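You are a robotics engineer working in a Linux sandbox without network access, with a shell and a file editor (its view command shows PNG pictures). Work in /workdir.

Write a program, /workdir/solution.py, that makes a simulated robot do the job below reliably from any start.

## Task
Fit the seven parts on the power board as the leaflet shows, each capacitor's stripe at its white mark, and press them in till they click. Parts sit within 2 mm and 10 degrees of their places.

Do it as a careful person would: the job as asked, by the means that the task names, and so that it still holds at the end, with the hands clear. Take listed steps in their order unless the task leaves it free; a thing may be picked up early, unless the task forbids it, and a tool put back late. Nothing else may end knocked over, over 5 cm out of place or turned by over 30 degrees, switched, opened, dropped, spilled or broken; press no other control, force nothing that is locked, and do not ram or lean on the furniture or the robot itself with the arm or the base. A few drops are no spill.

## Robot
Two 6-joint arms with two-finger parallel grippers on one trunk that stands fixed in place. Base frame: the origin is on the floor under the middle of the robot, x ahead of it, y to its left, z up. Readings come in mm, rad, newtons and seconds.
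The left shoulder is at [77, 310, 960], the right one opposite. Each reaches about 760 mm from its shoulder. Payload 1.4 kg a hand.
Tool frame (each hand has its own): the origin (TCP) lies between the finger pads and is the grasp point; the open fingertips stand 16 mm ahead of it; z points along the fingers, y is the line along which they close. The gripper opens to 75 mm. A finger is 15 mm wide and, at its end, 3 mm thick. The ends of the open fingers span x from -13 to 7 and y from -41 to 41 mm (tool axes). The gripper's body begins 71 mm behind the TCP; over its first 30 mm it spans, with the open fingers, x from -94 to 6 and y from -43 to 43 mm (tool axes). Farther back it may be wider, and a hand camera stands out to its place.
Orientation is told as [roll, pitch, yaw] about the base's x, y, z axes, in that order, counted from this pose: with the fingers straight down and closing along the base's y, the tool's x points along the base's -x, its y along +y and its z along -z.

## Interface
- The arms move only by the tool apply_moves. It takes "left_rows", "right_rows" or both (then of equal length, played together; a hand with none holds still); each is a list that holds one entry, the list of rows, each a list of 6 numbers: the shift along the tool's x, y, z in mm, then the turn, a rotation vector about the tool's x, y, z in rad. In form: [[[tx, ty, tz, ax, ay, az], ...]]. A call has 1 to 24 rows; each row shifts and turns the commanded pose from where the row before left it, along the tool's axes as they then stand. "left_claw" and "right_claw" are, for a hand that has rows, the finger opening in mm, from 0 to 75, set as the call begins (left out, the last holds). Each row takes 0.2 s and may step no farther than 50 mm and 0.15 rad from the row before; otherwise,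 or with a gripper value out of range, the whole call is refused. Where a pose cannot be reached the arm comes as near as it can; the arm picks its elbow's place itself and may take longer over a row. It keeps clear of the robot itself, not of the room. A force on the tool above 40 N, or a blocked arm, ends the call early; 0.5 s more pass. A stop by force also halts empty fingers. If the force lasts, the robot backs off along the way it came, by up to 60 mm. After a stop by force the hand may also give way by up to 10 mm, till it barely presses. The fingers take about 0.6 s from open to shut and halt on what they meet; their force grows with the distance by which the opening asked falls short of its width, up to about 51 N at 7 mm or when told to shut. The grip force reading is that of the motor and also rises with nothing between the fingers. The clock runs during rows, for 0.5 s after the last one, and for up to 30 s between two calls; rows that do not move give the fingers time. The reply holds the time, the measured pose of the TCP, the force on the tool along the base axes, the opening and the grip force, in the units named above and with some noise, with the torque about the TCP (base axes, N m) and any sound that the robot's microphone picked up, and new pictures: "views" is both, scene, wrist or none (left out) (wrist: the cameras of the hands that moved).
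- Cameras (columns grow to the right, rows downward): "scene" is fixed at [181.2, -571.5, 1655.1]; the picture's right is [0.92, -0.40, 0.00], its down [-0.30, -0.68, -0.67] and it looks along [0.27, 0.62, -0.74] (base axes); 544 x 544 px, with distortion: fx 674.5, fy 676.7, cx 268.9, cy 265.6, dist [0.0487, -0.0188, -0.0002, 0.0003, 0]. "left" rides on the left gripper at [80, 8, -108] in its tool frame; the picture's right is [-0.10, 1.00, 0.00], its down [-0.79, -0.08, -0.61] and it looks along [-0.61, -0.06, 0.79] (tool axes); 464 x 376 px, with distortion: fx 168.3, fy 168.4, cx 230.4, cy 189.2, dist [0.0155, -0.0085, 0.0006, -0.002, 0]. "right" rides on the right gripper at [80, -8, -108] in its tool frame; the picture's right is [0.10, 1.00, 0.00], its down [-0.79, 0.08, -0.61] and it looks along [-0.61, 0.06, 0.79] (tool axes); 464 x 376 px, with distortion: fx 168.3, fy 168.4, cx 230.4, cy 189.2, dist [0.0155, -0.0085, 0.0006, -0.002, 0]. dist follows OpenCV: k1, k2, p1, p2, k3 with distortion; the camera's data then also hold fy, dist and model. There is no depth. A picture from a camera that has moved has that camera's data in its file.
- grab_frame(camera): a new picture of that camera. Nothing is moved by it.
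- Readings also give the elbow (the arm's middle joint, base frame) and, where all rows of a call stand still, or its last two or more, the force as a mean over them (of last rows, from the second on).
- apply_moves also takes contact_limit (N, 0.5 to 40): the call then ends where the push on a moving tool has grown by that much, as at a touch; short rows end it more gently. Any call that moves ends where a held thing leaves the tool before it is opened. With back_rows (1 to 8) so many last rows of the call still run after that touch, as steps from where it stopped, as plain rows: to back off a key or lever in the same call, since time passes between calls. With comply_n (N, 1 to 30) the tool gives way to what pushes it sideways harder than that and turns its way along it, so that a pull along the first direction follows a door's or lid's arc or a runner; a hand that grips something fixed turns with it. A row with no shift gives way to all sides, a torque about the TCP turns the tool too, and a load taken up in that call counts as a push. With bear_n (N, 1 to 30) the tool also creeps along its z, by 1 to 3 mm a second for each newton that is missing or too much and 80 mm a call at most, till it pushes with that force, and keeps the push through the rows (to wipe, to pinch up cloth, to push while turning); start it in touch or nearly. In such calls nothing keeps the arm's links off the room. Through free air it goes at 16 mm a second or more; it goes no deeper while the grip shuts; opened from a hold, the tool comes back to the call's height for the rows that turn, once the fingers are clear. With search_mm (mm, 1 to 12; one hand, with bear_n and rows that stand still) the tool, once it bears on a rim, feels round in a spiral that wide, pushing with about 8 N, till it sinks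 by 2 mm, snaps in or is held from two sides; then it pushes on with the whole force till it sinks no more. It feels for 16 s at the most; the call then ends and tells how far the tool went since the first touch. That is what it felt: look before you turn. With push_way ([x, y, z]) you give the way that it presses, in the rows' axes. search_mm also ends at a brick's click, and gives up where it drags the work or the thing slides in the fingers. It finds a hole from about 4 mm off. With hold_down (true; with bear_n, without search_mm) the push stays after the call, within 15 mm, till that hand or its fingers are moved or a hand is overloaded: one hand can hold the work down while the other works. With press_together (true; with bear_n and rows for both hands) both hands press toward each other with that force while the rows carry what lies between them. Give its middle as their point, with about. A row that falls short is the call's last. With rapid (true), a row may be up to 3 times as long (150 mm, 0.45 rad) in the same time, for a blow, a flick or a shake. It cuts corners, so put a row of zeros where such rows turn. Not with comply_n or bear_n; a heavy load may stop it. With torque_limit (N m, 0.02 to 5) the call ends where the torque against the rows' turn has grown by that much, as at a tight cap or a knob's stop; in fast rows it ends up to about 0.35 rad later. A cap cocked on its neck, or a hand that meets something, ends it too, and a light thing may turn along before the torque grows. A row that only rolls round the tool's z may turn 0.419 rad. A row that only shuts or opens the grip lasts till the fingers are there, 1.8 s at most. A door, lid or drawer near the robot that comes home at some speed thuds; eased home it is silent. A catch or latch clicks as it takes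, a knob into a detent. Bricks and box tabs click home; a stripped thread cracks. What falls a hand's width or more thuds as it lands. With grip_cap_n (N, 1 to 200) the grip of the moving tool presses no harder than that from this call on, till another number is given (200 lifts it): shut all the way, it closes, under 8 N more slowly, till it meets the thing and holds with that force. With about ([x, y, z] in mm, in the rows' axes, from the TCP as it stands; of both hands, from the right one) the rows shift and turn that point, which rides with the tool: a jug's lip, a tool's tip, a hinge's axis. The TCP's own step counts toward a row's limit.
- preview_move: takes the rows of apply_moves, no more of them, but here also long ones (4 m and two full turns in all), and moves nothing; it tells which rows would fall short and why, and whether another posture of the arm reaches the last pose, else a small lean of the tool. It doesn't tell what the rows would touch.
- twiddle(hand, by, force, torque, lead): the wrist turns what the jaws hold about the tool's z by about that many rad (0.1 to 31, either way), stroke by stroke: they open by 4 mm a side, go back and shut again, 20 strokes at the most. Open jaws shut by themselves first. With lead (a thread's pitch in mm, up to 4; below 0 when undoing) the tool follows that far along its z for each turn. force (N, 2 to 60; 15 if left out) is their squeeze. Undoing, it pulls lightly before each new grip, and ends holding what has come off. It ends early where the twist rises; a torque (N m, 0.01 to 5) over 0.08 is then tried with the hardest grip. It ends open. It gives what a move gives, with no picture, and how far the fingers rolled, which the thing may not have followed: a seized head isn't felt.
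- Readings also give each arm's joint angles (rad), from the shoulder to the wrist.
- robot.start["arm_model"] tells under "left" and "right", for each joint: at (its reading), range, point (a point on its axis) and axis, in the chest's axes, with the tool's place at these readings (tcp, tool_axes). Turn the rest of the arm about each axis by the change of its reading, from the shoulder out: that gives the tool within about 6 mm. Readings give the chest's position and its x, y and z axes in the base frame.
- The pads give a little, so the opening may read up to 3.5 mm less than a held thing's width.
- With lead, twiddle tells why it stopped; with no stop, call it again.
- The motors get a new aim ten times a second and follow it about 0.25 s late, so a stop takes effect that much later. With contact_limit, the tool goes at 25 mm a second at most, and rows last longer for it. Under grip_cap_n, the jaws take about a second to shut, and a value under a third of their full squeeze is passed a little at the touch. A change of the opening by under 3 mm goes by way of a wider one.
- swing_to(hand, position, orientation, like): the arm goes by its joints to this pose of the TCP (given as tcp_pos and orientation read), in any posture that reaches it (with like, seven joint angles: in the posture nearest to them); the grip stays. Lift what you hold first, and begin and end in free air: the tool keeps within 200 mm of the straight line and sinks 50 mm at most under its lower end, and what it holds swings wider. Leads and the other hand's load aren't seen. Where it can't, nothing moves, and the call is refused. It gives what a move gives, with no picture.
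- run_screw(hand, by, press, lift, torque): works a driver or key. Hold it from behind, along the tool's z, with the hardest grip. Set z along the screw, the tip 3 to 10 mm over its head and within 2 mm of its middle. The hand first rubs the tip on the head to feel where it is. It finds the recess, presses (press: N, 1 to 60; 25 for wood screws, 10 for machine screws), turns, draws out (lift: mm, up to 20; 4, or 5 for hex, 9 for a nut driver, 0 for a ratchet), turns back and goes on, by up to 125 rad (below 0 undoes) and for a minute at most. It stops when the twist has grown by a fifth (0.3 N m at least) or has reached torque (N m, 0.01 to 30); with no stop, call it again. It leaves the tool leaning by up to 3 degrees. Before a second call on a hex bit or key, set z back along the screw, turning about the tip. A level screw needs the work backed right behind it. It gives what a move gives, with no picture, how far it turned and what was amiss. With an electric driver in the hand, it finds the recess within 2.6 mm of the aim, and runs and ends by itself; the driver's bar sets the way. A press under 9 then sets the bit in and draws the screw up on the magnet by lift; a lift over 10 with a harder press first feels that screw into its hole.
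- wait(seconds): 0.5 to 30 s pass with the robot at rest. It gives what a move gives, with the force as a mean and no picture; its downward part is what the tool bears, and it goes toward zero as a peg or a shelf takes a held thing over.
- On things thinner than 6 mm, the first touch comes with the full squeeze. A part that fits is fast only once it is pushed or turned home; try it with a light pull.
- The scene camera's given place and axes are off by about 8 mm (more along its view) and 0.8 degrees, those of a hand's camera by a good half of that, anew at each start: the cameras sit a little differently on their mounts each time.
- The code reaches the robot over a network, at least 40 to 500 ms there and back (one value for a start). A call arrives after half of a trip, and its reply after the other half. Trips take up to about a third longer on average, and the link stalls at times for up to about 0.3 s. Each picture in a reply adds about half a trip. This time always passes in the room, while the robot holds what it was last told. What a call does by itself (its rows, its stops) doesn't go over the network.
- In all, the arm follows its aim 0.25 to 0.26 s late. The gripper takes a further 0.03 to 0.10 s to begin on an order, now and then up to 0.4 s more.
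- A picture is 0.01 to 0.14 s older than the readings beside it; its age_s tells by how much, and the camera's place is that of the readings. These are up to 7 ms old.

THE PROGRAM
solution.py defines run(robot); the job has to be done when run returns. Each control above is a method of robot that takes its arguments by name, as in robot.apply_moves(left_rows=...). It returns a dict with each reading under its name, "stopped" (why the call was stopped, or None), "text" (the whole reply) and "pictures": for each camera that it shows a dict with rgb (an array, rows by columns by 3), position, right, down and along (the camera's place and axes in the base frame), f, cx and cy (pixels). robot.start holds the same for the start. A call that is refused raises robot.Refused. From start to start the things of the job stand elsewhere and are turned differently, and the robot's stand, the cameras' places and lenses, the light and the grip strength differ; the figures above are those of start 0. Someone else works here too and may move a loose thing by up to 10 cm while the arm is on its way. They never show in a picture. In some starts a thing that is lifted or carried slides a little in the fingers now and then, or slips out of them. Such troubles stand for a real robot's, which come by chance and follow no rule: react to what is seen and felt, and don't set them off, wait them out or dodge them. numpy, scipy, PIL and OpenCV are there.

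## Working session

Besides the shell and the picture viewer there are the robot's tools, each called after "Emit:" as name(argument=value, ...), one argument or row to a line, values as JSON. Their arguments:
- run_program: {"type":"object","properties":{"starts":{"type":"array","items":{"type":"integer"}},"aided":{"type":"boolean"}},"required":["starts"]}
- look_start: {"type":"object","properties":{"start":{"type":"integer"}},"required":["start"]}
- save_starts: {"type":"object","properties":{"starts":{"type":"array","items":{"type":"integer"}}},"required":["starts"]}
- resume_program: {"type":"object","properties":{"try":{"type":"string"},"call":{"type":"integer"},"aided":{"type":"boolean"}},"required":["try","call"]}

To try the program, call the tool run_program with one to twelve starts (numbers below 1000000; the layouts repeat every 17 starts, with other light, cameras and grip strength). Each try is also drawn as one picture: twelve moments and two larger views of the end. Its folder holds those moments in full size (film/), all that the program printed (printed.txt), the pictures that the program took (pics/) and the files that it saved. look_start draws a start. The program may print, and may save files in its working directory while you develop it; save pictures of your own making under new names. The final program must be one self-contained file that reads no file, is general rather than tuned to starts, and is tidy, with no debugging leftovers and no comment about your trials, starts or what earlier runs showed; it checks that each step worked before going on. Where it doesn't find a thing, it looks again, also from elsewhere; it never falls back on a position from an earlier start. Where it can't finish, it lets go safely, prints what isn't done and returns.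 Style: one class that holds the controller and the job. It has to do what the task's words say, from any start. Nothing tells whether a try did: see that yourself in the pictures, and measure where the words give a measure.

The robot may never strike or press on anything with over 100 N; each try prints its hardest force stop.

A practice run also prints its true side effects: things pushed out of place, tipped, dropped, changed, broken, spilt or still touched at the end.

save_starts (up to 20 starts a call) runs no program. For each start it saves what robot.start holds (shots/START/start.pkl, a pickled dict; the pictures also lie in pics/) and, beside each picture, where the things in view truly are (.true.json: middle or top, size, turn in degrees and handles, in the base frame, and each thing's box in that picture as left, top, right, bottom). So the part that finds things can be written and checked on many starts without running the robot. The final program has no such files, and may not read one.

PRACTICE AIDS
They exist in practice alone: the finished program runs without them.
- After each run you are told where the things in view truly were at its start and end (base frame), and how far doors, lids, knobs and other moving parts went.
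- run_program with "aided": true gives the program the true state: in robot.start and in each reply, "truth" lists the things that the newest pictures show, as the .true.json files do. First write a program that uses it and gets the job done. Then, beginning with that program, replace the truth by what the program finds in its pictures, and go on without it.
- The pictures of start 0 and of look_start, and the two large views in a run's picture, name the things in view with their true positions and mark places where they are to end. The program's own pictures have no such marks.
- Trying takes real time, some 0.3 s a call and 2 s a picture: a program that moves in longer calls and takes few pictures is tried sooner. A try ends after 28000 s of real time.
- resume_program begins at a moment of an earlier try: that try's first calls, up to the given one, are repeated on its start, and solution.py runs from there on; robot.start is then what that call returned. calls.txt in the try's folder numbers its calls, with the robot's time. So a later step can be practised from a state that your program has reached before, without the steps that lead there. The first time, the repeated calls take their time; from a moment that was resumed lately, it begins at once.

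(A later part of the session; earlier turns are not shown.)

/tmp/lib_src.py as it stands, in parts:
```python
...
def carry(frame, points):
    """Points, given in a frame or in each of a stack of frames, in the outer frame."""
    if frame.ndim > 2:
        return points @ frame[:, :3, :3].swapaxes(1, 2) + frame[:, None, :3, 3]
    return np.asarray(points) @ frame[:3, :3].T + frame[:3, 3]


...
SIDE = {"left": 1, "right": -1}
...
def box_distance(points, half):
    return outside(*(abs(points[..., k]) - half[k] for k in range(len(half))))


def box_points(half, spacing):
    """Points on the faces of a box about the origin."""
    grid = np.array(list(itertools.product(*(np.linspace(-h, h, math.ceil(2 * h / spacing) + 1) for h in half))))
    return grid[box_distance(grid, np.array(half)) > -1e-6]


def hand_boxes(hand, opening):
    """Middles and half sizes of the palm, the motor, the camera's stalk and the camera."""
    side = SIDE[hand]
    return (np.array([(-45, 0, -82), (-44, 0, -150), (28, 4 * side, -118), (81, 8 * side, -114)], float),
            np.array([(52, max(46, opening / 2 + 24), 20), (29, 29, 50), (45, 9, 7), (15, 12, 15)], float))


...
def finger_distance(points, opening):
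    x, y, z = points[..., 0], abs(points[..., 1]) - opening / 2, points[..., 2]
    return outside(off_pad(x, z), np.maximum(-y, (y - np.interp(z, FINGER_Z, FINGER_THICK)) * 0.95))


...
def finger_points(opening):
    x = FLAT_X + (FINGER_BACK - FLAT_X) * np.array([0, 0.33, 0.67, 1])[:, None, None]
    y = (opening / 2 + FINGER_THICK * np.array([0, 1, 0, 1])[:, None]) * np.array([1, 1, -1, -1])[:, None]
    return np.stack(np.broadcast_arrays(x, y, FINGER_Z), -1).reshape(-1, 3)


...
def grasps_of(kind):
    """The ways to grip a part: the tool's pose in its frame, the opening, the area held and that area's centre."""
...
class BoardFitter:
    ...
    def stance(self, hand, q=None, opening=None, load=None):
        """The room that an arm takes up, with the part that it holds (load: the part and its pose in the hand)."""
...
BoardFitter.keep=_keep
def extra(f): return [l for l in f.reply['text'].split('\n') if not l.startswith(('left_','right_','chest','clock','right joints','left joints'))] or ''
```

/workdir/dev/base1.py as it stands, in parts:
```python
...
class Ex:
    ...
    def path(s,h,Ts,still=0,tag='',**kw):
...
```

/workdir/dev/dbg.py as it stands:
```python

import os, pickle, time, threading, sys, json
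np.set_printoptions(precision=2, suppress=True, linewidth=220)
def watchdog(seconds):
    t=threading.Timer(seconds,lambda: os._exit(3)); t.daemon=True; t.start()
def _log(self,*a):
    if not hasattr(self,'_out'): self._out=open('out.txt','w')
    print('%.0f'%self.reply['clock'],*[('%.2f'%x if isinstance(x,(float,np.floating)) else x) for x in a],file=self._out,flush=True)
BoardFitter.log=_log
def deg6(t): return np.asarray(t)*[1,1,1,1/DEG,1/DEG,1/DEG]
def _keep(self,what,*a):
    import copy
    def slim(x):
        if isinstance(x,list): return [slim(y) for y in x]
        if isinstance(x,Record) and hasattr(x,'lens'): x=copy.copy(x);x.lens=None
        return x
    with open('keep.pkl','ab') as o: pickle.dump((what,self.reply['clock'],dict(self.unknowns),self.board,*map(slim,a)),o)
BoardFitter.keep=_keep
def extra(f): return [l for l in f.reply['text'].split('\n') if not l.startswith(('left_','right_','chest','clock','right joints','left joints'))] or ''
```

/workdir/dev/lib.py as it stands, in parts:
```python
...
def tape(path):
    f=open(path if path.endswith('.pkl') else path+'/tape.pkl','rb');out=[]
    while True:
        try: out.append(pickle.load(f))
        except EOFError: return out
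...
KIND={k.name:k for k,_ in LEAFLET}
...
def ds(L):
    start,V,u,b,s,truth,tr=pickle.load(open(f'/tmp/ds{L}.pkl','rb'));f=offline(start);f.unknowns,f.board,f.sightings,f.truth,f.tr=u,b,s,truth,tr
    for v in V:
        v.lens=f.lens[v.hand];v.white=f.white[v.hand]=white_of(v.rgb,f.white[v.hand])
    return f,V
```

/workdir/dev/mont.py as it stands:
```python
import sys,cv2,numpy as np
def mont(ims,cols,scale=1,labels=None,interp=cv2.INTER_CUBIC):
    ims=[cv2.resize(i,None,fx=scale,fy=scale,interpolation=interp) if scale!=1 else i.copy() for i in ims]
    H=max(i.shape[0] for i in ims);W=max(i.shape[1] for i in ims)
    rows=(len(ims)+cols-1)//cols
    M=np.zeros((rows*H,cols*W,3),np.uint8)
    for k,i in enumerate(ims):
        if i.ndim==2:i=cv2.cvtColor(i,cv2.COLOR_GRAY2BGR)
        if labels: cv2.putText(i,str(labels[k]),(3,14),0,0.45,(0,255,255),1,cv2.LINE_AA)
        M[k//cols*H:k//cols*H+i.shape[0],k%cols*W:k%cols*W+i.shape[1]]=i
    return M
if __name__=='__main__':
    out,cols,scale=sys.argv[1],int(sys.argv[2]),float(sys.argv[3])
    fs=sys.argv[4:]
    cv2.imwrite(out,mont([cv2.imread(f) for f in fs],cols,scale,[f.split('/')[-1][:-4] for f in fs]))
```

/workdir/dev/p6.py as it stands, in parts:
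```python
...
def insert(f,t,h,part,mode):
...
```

```bash
cd /workdir && ls runs | tail -20; ls /tmp/fit*.pkl /tmp/ds*.pkl; sed -n 1,102p dev/p6.py; cat dev/truth.json | head -c 1500; ls runs/014_start1700 runs/014_start1700/film
```

```text
011_start128
012_start16
012_start200
012_start201
012_start26
012_start3
012_start33
013_start16
014_start1700
014_start1701
014_start1703
014_start1704
014_start1705
014_start1706
014_start1707
014_start1708
014_start1709
014_start1710
014_start1711
014_start1715
/tmp/ds0.pkl
/tmp/ds1.pkl
/tmp/ds10.pkl
/tmp/ds11.pkl
/tmp/ds12.pkl
/tmp/ds13.pkl
/tmp/ds14.pkl
/tmp/ds15.pkl
/tmp/ds16.pkl
/tmp/ds2.pkl
/tmp/ds3.pkl
/tmp/ds4.pkl
/tmp/ds5.pkl
/tmp/ds6.pkl
/tmp/ds7.pkl
/tmp/ds8.pkl
/tmp/ds9.pkl
/tmp/fit0.pkl
/tmp/fit1.pkl
/tmp/fit10.pkl
/tmp/fit11.pkl
/tmp/fit12.pkl
/tmp/fit13.pkl
/tmp/fit14.pkl
/tmp/fit15.pkl
/tmp/fit16.pkl
/tmp/fit2.pkl
/tmp/fit3.pkl
/tmp/fit4.pkl
/tmp/fit5.pkl
/tmp/fit6.pkl
/tmp/fit7.pkl
/tmp/fit8.pkl
/tmp/fit9.pkl
def motion_test(f,t):
    h='right';g=np.random.default_rng(1)
    for k in SIDE: f.park(k)
    for n in range(14):
        T=tool_pose((g.uniform(360,520),g.uniform(-250,50),860),g.uniform(-40,70)*DEG,g.uniform(10,45)*DEG) if n%3 else tool_pose((370,g.uniform(-40,40),900),g.uniform(30,80)*DEG,g.uniform(50,80)*DEG)@pose(rot_z(g.uniform(-1,1)))
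        if f.joints_for(h,T,.15) is None: continue
        for least in (0,np.array([8,12,12,16,20,25])*1e-3):
            back=-18*T[:3,2] if n%2 else 18*UP
            f.log('CASE',n,np.any(least));f.travel(h,f.joints_for(h,pose(None,2*back)@T))
            lead=f.approach(h,pose(None,back*.55)@T,back,0,tries=2,least=least);f.approach(h,T,back,0,lead,3,least=least)
def preview_test(f,t):
    g=np.random.default_rng(2);out=[]
    for k in SIDE: f.park(k)
    t0=time.time()
    for T in (forward('left',f.rest_joints['left']),tool_pose((370,10,900),-50*DEG,60*DEG),tool_pose((430,0,860),-10*DEG,20*DEG)):
        f.claw.update(left=20,right=30);f.travel('left',f.joints_for('left',T));f.set_claw('right',30);other=f.stance('left');n=0
        for _ in range(20000):
            q=g.uniform(LOWEST,HIGHEST);s=f.stance('right',q) if forward('right',q)[2,3]>800 and abs(q[0])<1.5 else None
            if s is None or s.tool[2,3]>1100 or s.points[:,0].min()<160: continue
            gap=f.arms_gap(s,other)
            if not 0<gap<50: continue
            r=f.robot.preview_move(right_rows=[[twist_of(inv(f.command['right'])@forward('right',q)).tolist()]]);out.append((f.joints['left'],q,gap,r['text']));n+=1
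            if n<3: f.log(gap,r['text'],[k for k in r])
            if n>=45: break
    pickle.dump(out,open('prev.pkl','wb'));f.log('preview time',time.time()-t0)
def close_views(f,h,C):
    seen=[];V=[]
    for c in sorted(C,key=lambda c:c[0]):
        for n in range(3):
            B=[unit((p-c)[:2]) for p,cam in seen if norm(p-c)<175 and in_picture(f.lens[h],project(f.lens[h],cam,c),25).all()]
            spread=max([np.arccos(np.clip(a@b,-1,1)) for a in B for b in B]+[0])
            if len(B)>=2 and spread>80*DEG: break
            q=f.viewpoint(h,c,lambda p:norm(p-c)/70+max([unit((p-c)[:2])@b for b in B]+[-1]),(100,120,145,170),(40,52,64))
            if q is None: break
            f.travel(h,q,views='wrist');V.append(f.look(h));cam=f.camera(V[-1]);seen.append((cam[:3,3],cam))
    return V
def insert(f,t,h,part,mode):
    held=f.held[h];o=OTHER[h];gr=held.grasp.copy();gr['tool']=inv(held.grip);c,k=f.seat_costs(part,h,np.array([gr]));seat=f.seats(part)[k[0]];rel=inv(f.board)@seat
    f.travel(h,f.joints_along(h,[shift(z=HOVER)@seat@inv(held.grip)])[0]);f.straight(h,shift(z=16)@seat@inv(held.grip),views='wrist');v=f.look(h);f.sight_board(v);f.fit_in_hand(h,[v])
    B=f.camera(v)@inv(v.on_board) if v.on_board is not None else f.board;seat=B@rel;own=held.grip
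    c=carry(f.tool(h)@held.grip,part.kind.middle)-(0,0,4);ray=unit((f.camera(v)[:3,3]-c)[:2])
    q=f.viewpoint(o,c,lambda p:norm(p-c)/70+abs(unit((p-c)[:2])@ray),(110,135,160,190),(20,30,42,54),reach=20,margin=12)
    if q is not None and f.route(o,q):
        f.travel(o,q,views='wrist');w=f.look(o);f.sight_board(w)
        if w.on_board is not None and v.on_board is not None: w.other=f.eye(o)@inv(w.on_board)@v.on_board@inv(f.eye(h))
        fit=f.fit_in_hand(h,[v,w]);f.log('observer says',deg6(twist_of(inv(own)@pose(None,-0*fit.slips[1])@fit.pose)),'slip in part',own[:3,:3].T@fit.slips[1]);held.grip=own
    else: f.log('no observer')
    def where(): return deg6(twist_of(inv(seat)@f.tool(h)@held.grip))
    def both(tag):
        f.drive({h:[],o:[]},1,views='wrist');f.keep(tag,h,[f.look(h),f.look(o)],held.grip,inv(f.board)@seat,part.kind.name)
    for attempt in range(2):
        f.approach(h,shift(z=9)@seat@inv(held.grip),14*UP,1.0,least=f.least);f.log('above',where())
        down=(f.command[h][:3,:3].T@(0,0,-1.)).tolist();f.heard=''
        if mode==0:
            f.drive({h:[]},4,bear_n=20,search_mm=4,push_way=down);f.log('SEARCH',where(),f.force(h),f.opening(h),extra(f))
        else:
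            f.straight(h,shift(z=-6)@seat@inv(held.grip),4);f.log('touch',where(),f.force(h))
            f.drive({h:[]},4,bear_n=(12,25)[mode-1],search_mm=3,push_way=down);f.log('SEARCH',where(),f.force(h),f.opening(h),extra(f))
        f.let_rest(h);f.log('rest',where(),f.force(h));both('after')
        if not f.heard and where()[2]<3:
            f.drive({h:[]},8,bear_n=30,push_way=down);f.log('BEAR',where(),f.force(h),f.opening(h),extra(f));f.let_rest(h)
        if f.heard: break
        f.straight(h,shift(z=16)@seat@inv(held.grip),5,views='wrist');f.log('up',where(),f.force(h),extra(f));v=f.look(h);f.sight_board(v);f.fit_in_hand(h,[v])
    if not f.heard: f.straight(h,shift(z=2)@seat@inv(held.grip),5)
    f.set_claw(h,held.grasp['width']+RELEASE_ROOM);f.straight(h,shift(z=HOVER)@f.tool(h),views='wrist');part.pose=seat;f.held[h]=None
def run(robot):
    watchdog(2400)
    st=int(os.getcwd().split('start')[-1]);t=Tape(robot);f=BoardFitter(t);truth={}
    if st==200: return motion_test(f,t)
    if st==201: return preview_test(f,t)
    for x in json.load(open('/workdir/dev/truth.json'))[str(st%17)]: truth[(x['name'],tuple(x['centre']))]=x
    views=f.survey();f.find_blocks(views);del f.fixtures['unseen parts']
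    for k,(n,c) in enumerate(truth): f.fixtures[k]=fixture(shift(*c),(25,25,24))
    todo=list(LEAFLET)
    for h,s in SIDE.items():
        f.park(OTHER[h]);V=close_views(f,h,[np.array(c) for n,c in truth if c[1]*s>0]);views+=V
        for (n,c),x in truth.items():
            if c[1]*s<0: continue
            step=[z for z in todo if z[0].name==n][0];todo.remove(step);F=f.identify(np.array(c,float),V,[step[0]],16)
            if x['tilt']==0: F=[g for g in F if g.pose[2,2]>.9]
            if not F: f.log('!!! none',n);continue
            f.log(n,carry(F[0].pose,(0,0,(step[0].height-5)/2))-c,x['tilt'],x['yaw'],turn_of(F[0].pose)/DEG,[int(g.cost) for g in F])
            f.parts.append(Record(kind=step[0],place=step[1],pose=F[0].pose,views=V,order=LEAFLET.index(step),up=x['tilt']==0))
    f.find_blocks(views[-14:])
    for k in range(len(truth)): del f.fixtures[k]
    f.least=np.array([8,12,12,16,20,25])*1e-3*(st%2)
    for n,part in enumerate(sorted([p for p in f.parts if p.up],key=lambda p:p.order)):
        best=(np.inf,);t0=time.time()
        for h in SIDE:
            G,c=f.pick_options(part,h)
            if len(G):
                c=c+f.seat_costs(part,h,G)[0]
                if c.min()<best[0]: best=(c.min(),h,G[c.argmin()])
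        f.log('=====',part.kind.name,best[:2],time.time()-t0)
        if best[0]==np.inf: continue
        h=best[1];f.log('grasp',best[2]['tool'][:3].T,best[2]['area'])
        try:
            f.park(OTHER[h]);f.pick(part,h,best[2]);insert(f,t,h,part,(n+st)%3)
        except Mishap as e:
            f.log('!!!',e)
            if f.held[h]: break
    f.log('cpu',time.process_time())
{"0": [{"name": "barrel jack", "centre": [505.0, -135.0, 779.0], "size": [22.0, 13.0, 16.0], "yaw": -86.0, "tilt": 0, "foot_top_z": [771.0, 787.0]}, {"name": "ring choke", "centre": [361.0, 237.0, 782.0], "size": [22.0, 14.0, 29.0], "yaw": 45.0, "tilt": 95, "foot_top_z": [774.0, 791.0]}, {"name": "small capacitor", "centre": [361.0, -101.0, 773.0], "size": [13.0, 13.0, 26.0], "yaw": -94.0, "tilt": 180, "foot_top_z": [760.0, 786.0]}, {"name": "small capacitor", "centre": [402.0, -142.0, 785.0], "size": [13.0, 13.0, 26.0], "yaw": 4.0, "tilt": 0, "foot_top_z": [771.0, 798.0]}, {"name": "transformer", "centre": [446.0, 256.0, 786.0], "size": [30.0, 26.0, 30.0], "yaw": -70.0, "tilt": 0, "foot_top_z": [771.0, 801.0]}, {"name": "heat sink", "centre": [528.0, 220.0, 768.0], "size": [24.0, 15.0, 32.0], "yaw": -111.0, "tilt": 108, "foot_top_z": [756.0, 780.0]}, {"name": "large capacitor", "centre": [452.0, -138.0, 790.0], "size": [22.0, 22.0, 36.0], "yaw": -176.0, "tilt": 0, "foot_top_z": [771.0, 808.0]}], "1": [{"name": "barrel jack", "centre": [504.0, -186.0, 779.0], "size": [22.0, 13.0, 16.0], "yaw": -68.0, "tilt": 0, "foot_top_z": [771.0, 787.0]}, {"name": "ring choke", "centre": [425.0, 163.0, 782.0], "size": [22.0, 14.0, 29.0], "yaw": -66.0, "tilt": 95, "foot_top_z": [774.0, 791.0]}, {"name": "small capacitor", "centre": [366.0, -240.0, 785.0], "size": [13.0, 13.0, 26.0], "yaw": -68.0, "tilt": 0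, "foot_top_z": [771.0, 798.0]}, {"name": "small capacitor", "centre": [391.0, -148.0,runs/014_start1700:
calls.txt
film
film.png
keep.pkl
out.txt
pics
printed.txt
solution.py
tape.pkl

runs/014_start1700/film:
00_0s.png
01_19s.png
02_41s.png
03_69s.png
04_94s.png
05_117s.png
06_157s.png
07_188s.png
08_224s.png
09_283s.png
10_337s.png
11_393s.png
```

View /workdir/start0/pics/000_scene.png

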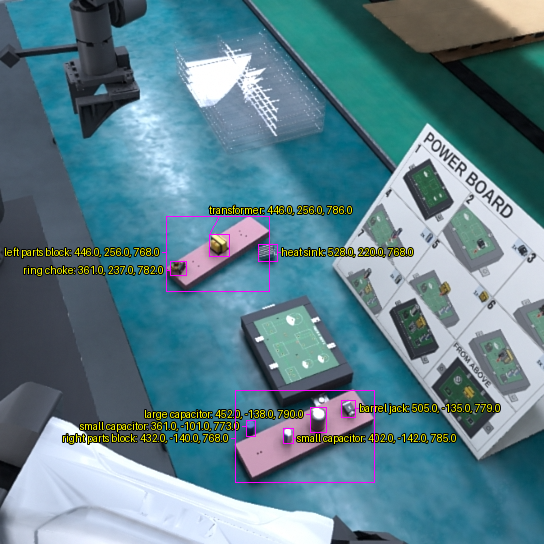

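```bash
cd /workdir && cat runs/014_*/out.txt | grep -o "heard[^\[']*" | sort | uniq -c | sort -rn | head; cat > /tmp/q.py <<'E'
import sys; sys.path.insert(0,'/workdir/dev')
from lib import *
import collections,re
t=time.time()
for k in KIND.values():
    g=grasps_of(k);print(k.name,len(g),np.percentile(g['area'],(0,25,50,75,100)),len(k.points),k.rests.tolist().__len__())
print(time.time()-t)
C=collections.Counter()
for r in glob.glob('/workdir/runs/01[24]_*/tape.pkl'):
    for n,name,k,tag,rep in tape(r):
        if rep.get('stopped'): C['STOP '+re.sub(r'[-\d.]+','#',str(rep['stopped']))[:200]]+=1
        for l in rep.get('text','').split('\n'):
            if not l.startswith(('left_','right_','chest','clock','right joints','left joints')): C[re.sub(r'[-\d.]+','#',l)[:260]]+=1
for k,v in C.most_common(50): print(v,k)
P=pickle.load(open('/workdir/runs/012_start201/prev.pkl','rb'))
C=collections.Counter(re.sub(r'[-\d.]+','#',p[3])[:200] for p in P)
for k,v in C.most_common(8): print(v,k)
E
cd dev && OMP_NUM_THREADS=1 timeout 250 python3 /tmp/q.py; cat /tmp/a.txt /tmp/b.txt | grep -E "^[0-9]+ (ok|BAD)" | awk '{print}' | cut -c1-170 | grep -o "c/a [-0-9.]*" | awk '{print $2}' | sort -n | tr '\n' ' '
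```

```text
    179 heard: snap 
    172 heard: pop seat moved 
      2 heard: snap
      2 heard: pop
barrel jack 7180 [ 14.12  43.46  52.4  123.36 198.  ] 75 11
ring choke 5411 [ 14.13  31.95  42.63  68.94 202.31] 108 9
small capacitor 4156 [14.37 30.92 48.69 67.3  84.  ] 70 14
transformer 5644 [ 34.07  69.37 112.01 173.71 252.  ] 282 10
heat sink 8844 [ 22.16  61.91 103.41 137.58 270.  ] 119 8
large capacitor 4680 [ 21.08  40.98  59.82  81.76 124.  ] 132 12
2.3235089778900146
185 heard: snap
179 heard: pop
91 every row is in reach
84 stops so far: #, the hardest at # N
14 the right tool went since the first touch: [#, #, #]
9 right hand would fall short: row # (row #: the arm would meet the other arm; short by # mm and # rad; no clear posture reaches the last pose from here)
8 the left tool went since the first touch: [#, #, #]
8 right hand would fall short: row # (row #: the arm would meet the other arm; short by # mm and # rad; no clear posture reaches the last pose from here; it does with the tool turned by [#, #, #] rad about the base axes)
7 right hand would fall short: row # (row #: the arm would meet the other arm; short by # mm and # rad; another posture of the arm reaches the last pose)
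3 STOP stopped in row # (right hand): it sank and bears again, or is held from two sides; the commanded pose is now the measured one
3 stopped in row # (right hand): it sank and bears again, or is held from two sides; the commanded pose is now the measured one
3 STOP stopped in row # (right hand): the force on the tool passed its limit at # N (the readings are from after the stop); the commanded pose is now the measured one
3 stopped in row # (right hand): the force on the tool passed its limit at # N (the readings are from after the stop); the commanded pose is now the measured one
3 right hand would fall short: row # (row #: joint # at its end (# is at the shoulder); short by # mm and # rad; another posture of the arm reaches the last pose)
2 right hand would fall short: row # (row #: the arm would meet the robot's body; short by # mm and # rad; another posture of the arm reaches the last pose)
2 right hand would fall short: row # (row #: joint # at its end (# is at the shoulder); short by # mm and # rad; no clear posture reaches the last pose from here; it does with the tool turned by [#, #, #] rad about the base axes)
1 STOP stopped in row # (left hand): it sank and bears again, or is held from two sides; the commanded pose is now the measured one
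1 stopped in row # (left hand): it sank and bears again, or is held from two sides; the commanded pose is now the measured one
1 left hand out of reach, approached as far as the arm can: row # (row #: the arm can't take that pose from this posture; short by # mm and # rad)
1 STOP stopped in row # (left hand): the force on the tool passed its limit at # N (the readings are from after the stop); the commanded pose is now the measured one
1 stopped in row # (left hand): the force on the tool passed its limit at # N (the readings are from after the stop); the commanded pose is now the measured one
1 right hand would fall short: row # (row #: joint # at its end (# is at the shoulder); short by # mm and # rad; no clear posture reaches the last pose from here)
91 every row is in reach
9 right hand would fall short: row # (row #: the arm would meet the other arm; short by # mm and # rad; no clear posture reaches the last pose from here)
8 right hand would fall short: row # (row #: the arm would meet the other arm; short by # mm and # rad; no clear posture reaches the last pose from here; it does with the tool turned by [#, #, #] rad ab
7 right hand would fall short: row # (row #: the arm would meet the other arm; short by # mm and # rad; another posture of the arm reaches the last pose)
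3 right hand would fall short: row # (row #: joint # at its end (# is at the shoulder); short by # mm and # rad; another posture of the arm reaches the last pose)
2 right hand would fall short: row # (row #: the arm would meet the robot's body; short by # mm and # rad; another posture of the arm reaches the last pose)
2 right hand would fall short: row # (row #: joint # at its end (# is at the shoulder); short by # mm and # rad; no clear posture reaches the last pose from here; it does with the tool turned by [#, #, 
1 right hand would fall short: row # (row #: joint # at its end (# is at the shoulder); short by # mm and # rad; no clear posture reaches the last pose from here)
-2.13 -2.07 -1.97 -1.95 -1.85 -1.80 -1.80 -1.79 -1.77 -1.77 -1.76 -1.73 -1.71 -1.69 -1.66 -1.62 -1.61 -1.58 -1.57 -1.50 -1.47 -1.41 -1.39 -1.36 -1.36 -1.34 -1.33 -1.33 -1.30 -1.30 -1.29 -1.29 -1.29 -1.28 -1.28 -1.27 -1.26 -1.25 -1.25 -1.24 -1.22 -1.22 -1.22 -1.22 -1.21 -1.21 -1.21 -1.21 -1.20 -1.20 -1.20 -1.19 -1.18 -1.18 -1.16 -1.16 -1.16 -1.15 -1.15 -1.15 -1.14 -1.14 -1.12 -1.12 -1.12 -1.10 -1.09 -1.08 -1.08 -1.08 -1.08 -1.08 -1.07 -1.06 -1.06 -1.05 -1.04 -1.04 -1.03 -1.03 -1.02 -1.01 -1.00 -1.00 -1.00 -0.99 -0.97 -0.95 -0.93 -0.90 -0.88 -0.87 -0.87 -0.87 -0.82 -0.81 -0.80 -0.79 -0.76 -0.72 -0.71 -0.70 -0.67 -0.62 -0.61 -0.61 -0.60 -0.58 -0.50 -0.46 -0.40 -0.14 
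```

```bash
cd /workdir && cat > /tmp/q.py <<'E'
import sys; sys.path.insert(0,'/workdir/dev')
from lib import *
import re
P=pickle.load(open('/workdir/runs/012_start201/prev.pkl','rb'))
f,_=ds(0)
for h in SIDE: f.unknowns[h]=np.zeros(30)
rows=[]
for ql,q,gap,text in P:
    a,b=f.stance('left',ql,20),f.stance('right',q,30)
    D=norm(a.balls[:,None]-b.balls,axis=2)-a.radii[:,None]-b.radii
    best=[(D.min(),'ball%d-ball%d'%np.unravel_index(D.argmin(),D.shape))]
    names=['palm','motor','stalk','cam']
    for one,two in((a,b),(b,a)):
        for nm,m,hf in list(zip(names,*hand_boxes(two.hand,two.opening)))+[('fing',None,None)]:
            dist=lambda p:(box_distance(carry(two.back,p)-m,hf) if m is not None else finger_distance(carry(two.back,p),two.opening))
            d=dist(one.balls)-one.radii;best.append((d.min(),'ball%d-%s'%(d.argmin(),nm)))
            for n2,m2,h2 in zip(names,*hand_boxes(one.hand,one.opening)):
                best.append((dist(carry(one.tool,m2+box_points(h2,15))).min(),n2+'-'+nm))
            best.append((dist(carry(one.tool,finger_points(one.opening))).min(),'fing-'+nm))
    best.sort();m=re.search(r'row (\d+).*short by ([\d.]+) mm',text)
    rows.append((gap,'MEET' if 'other arm' in text else 'ok' if 'every' in text else '-',m and m.group(2),'another' in text,[(int(g),n) for g,n in best[:3]]))
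for r in sorted(rows,key=lambda r:(r[1],r[0])):
    if r[1]=='MEET' or r[1]=='ok' and r[0]<16: print('%.0f'%r[0],*r[1:])
E
cd dev && OMP_NUM_THREADS=1 timeout 250 python3 /tmp/q.py
```

```text
0 MEET 165.0 True [(3, 'ball7-cam'), (20, 'fing-fing'), (21, 'fing-fing')]
1 MEET 64.0 True [(-2, 'ball7-palm'), (9, 'ball7-fing'), (42, 'ball7-motor')]
2 MEET 10.0 False [(-2, 'fing-cam'), (-1, 'cam-fing'), (0, 'stalk-fing')]
2 MEET 89.0 True [(-1, 'ball9-fing'), (1, 'ball8-palm'), (28, 'ball8-motor')]
3 MEET 111.0 False [(1, 'ball11-palm'), (9, 'ball9-ball10'), (11, 'palm-fing')]
4 MEET 118.0 False [(3, 'ball9-fing'), (26, 'ball9-palm'), (33, 'motor-fing')]
4 MEET 188.0 False [(6, 'ball8-fing'), (28, 'ball7-palm'), (28, 'fing-motor')]
4 MEET 207.0 False [(8, 'ball7-palm'), (14, 'ball7-fing'), (15, 'ball10-cam')]
5 MEET 63.0 False [(7, 'ball9-cam'), (7, 'ball11-fing'), (12, 'motor-fing')]
7 MEET 85.0 False [(8, 'ball10-palm'), (16, 'ball10-fing'), (30, 'fing-motor')]
8 MEET 301.0 False [(10, 'ball6-cam'), (33, 'ball6-stalk'), (66, 'ball8-fing')]
10 MEET 289.0 False [(8, 'cam-stalk'), (9, 'stalk-cam'), (10, 'cam-cam')]
13 MEET 297.0 False [(13, 'ball10-ball8'), (14, 'ball10-motor'), (17, 'ball0-fing')]
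15 MEET 92.0 False [(14, 'palm-fing'), (17, 'fing-palm'), (20, 'ball11-fing')]
17 MEET 78.0 False [(19, 'ball11-cam'), (33, 'cam-motor'), (34, 'motor-cam')]
17 MEET 4.0 False [(16, 'ball11-fing'), (29, 'fing-motor'), (29, 'motor-fing')]
17 MEET 79.0 False [(16, 'fing-fing'), (18, 'palm-fing'), (19, 'fing-palm')]
18 MEET 155.0 True [(18, 'ball9-ball10'), (24, 'ball9-motor'), (58, 'ball11-motor')]
27 MEET 17.0 False [(23, 'palm-fing'), (26, 'palm-motor'), (26, 'ball11-palm')]
30 MEET 9.0 False [(25, 'fing-palm'), (28, 'palm-motor'), (28, 'motor-palm')]
41 MEET 183.0 True [(40, 'ball9-ball8'), (46, 'ball9-motor'), (61, 'palm-fing')]
46 MEET 326.0 True [(43, 'ball9-fing'), (44, 'ball8-palm'), (52, 'ball11-ball7')]
47 MEET 283.0 True [(49, 'ball7-cam'), (64, 'ball7-stalk'), (68, 'palm-cam')]
49 MEET 184.0 False [(48, 'palm-fing'), (49, 'palm-palm'), (49, 'palm-palm')]
0 ok None False [(0, 'ball11-fing'), (17, 'motor-fing'), (24, 'fing-palm')]
1 ok None False [(-4, 'palm-palm'), (-1, 'palm-fing'), (0, 'palm-palm')]
2 ok None False [(0, 'fing-palm'), (1, 'palm-fing'), (19, 'fing-fing')]
4 ok None False [(4, 'fing-palm'), (5, 'palm-fing'), (22, 'motor-fing')]
4 ok None False [(0, 'ball9-fing'), (34, 'ball8-palm'), (43, 'motor-fing')]
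6 ok None False [(2, 'palm-fing'), (2, 'fing-palm'), (8, 'palm-palm')]
6 ok None False [(7, 'palm-fing'), (7, 'fing-palm'), (29, 'fing-motor')]
7 ok None False [(8, 'ball11-fing'), (11, 'motor-fing'), (12, 'fing-motor')]
7 ok None False [(7, 'ball7-fing'), (62, 'ball5-palm'), (104, 'ball5-motor')]
8 ok None False [(5, 'cam-palm'), (6, 'palm-cam'), (9, 'stalk-cam')]
9 ok None False [(13, 'cam-palm'), (13, 'palm-cam'), (20, 'ball6-ball11')]
10 ok None False [(12, 'fing-palm'), (14, 'palm-fing'), (15, 'palm-palm')]
11 ok None False [(8, 'fing-palm'), (10, 'palm-fing'), (11, 'fing-palm')]
13 ok None False [(9, 'ball7-fing'), (30, 'ball7-palm'), (43, 'cam-palm')]
13 ok None False [(11, 'palm-palm'), (11, 'palm-palm'), (12, 'fing-fing')]
14 ok None False [(11, 'palm-palm'), (11, 'palm-palm'), (12, 'palm-fing')]
15 ok None False [(14, 'fing-fing'), (16, 'palm-fing'), (16, 'fing-palm')]
16 ok None False [(15, 'ball5-ball8'), (61, 'ball2-motor'), (84, 'ball0-palm')]
16 ok None False [(16, 'ball7-fing'), (70, 'ball5-palm'), (95, 'motor-fing')]
```

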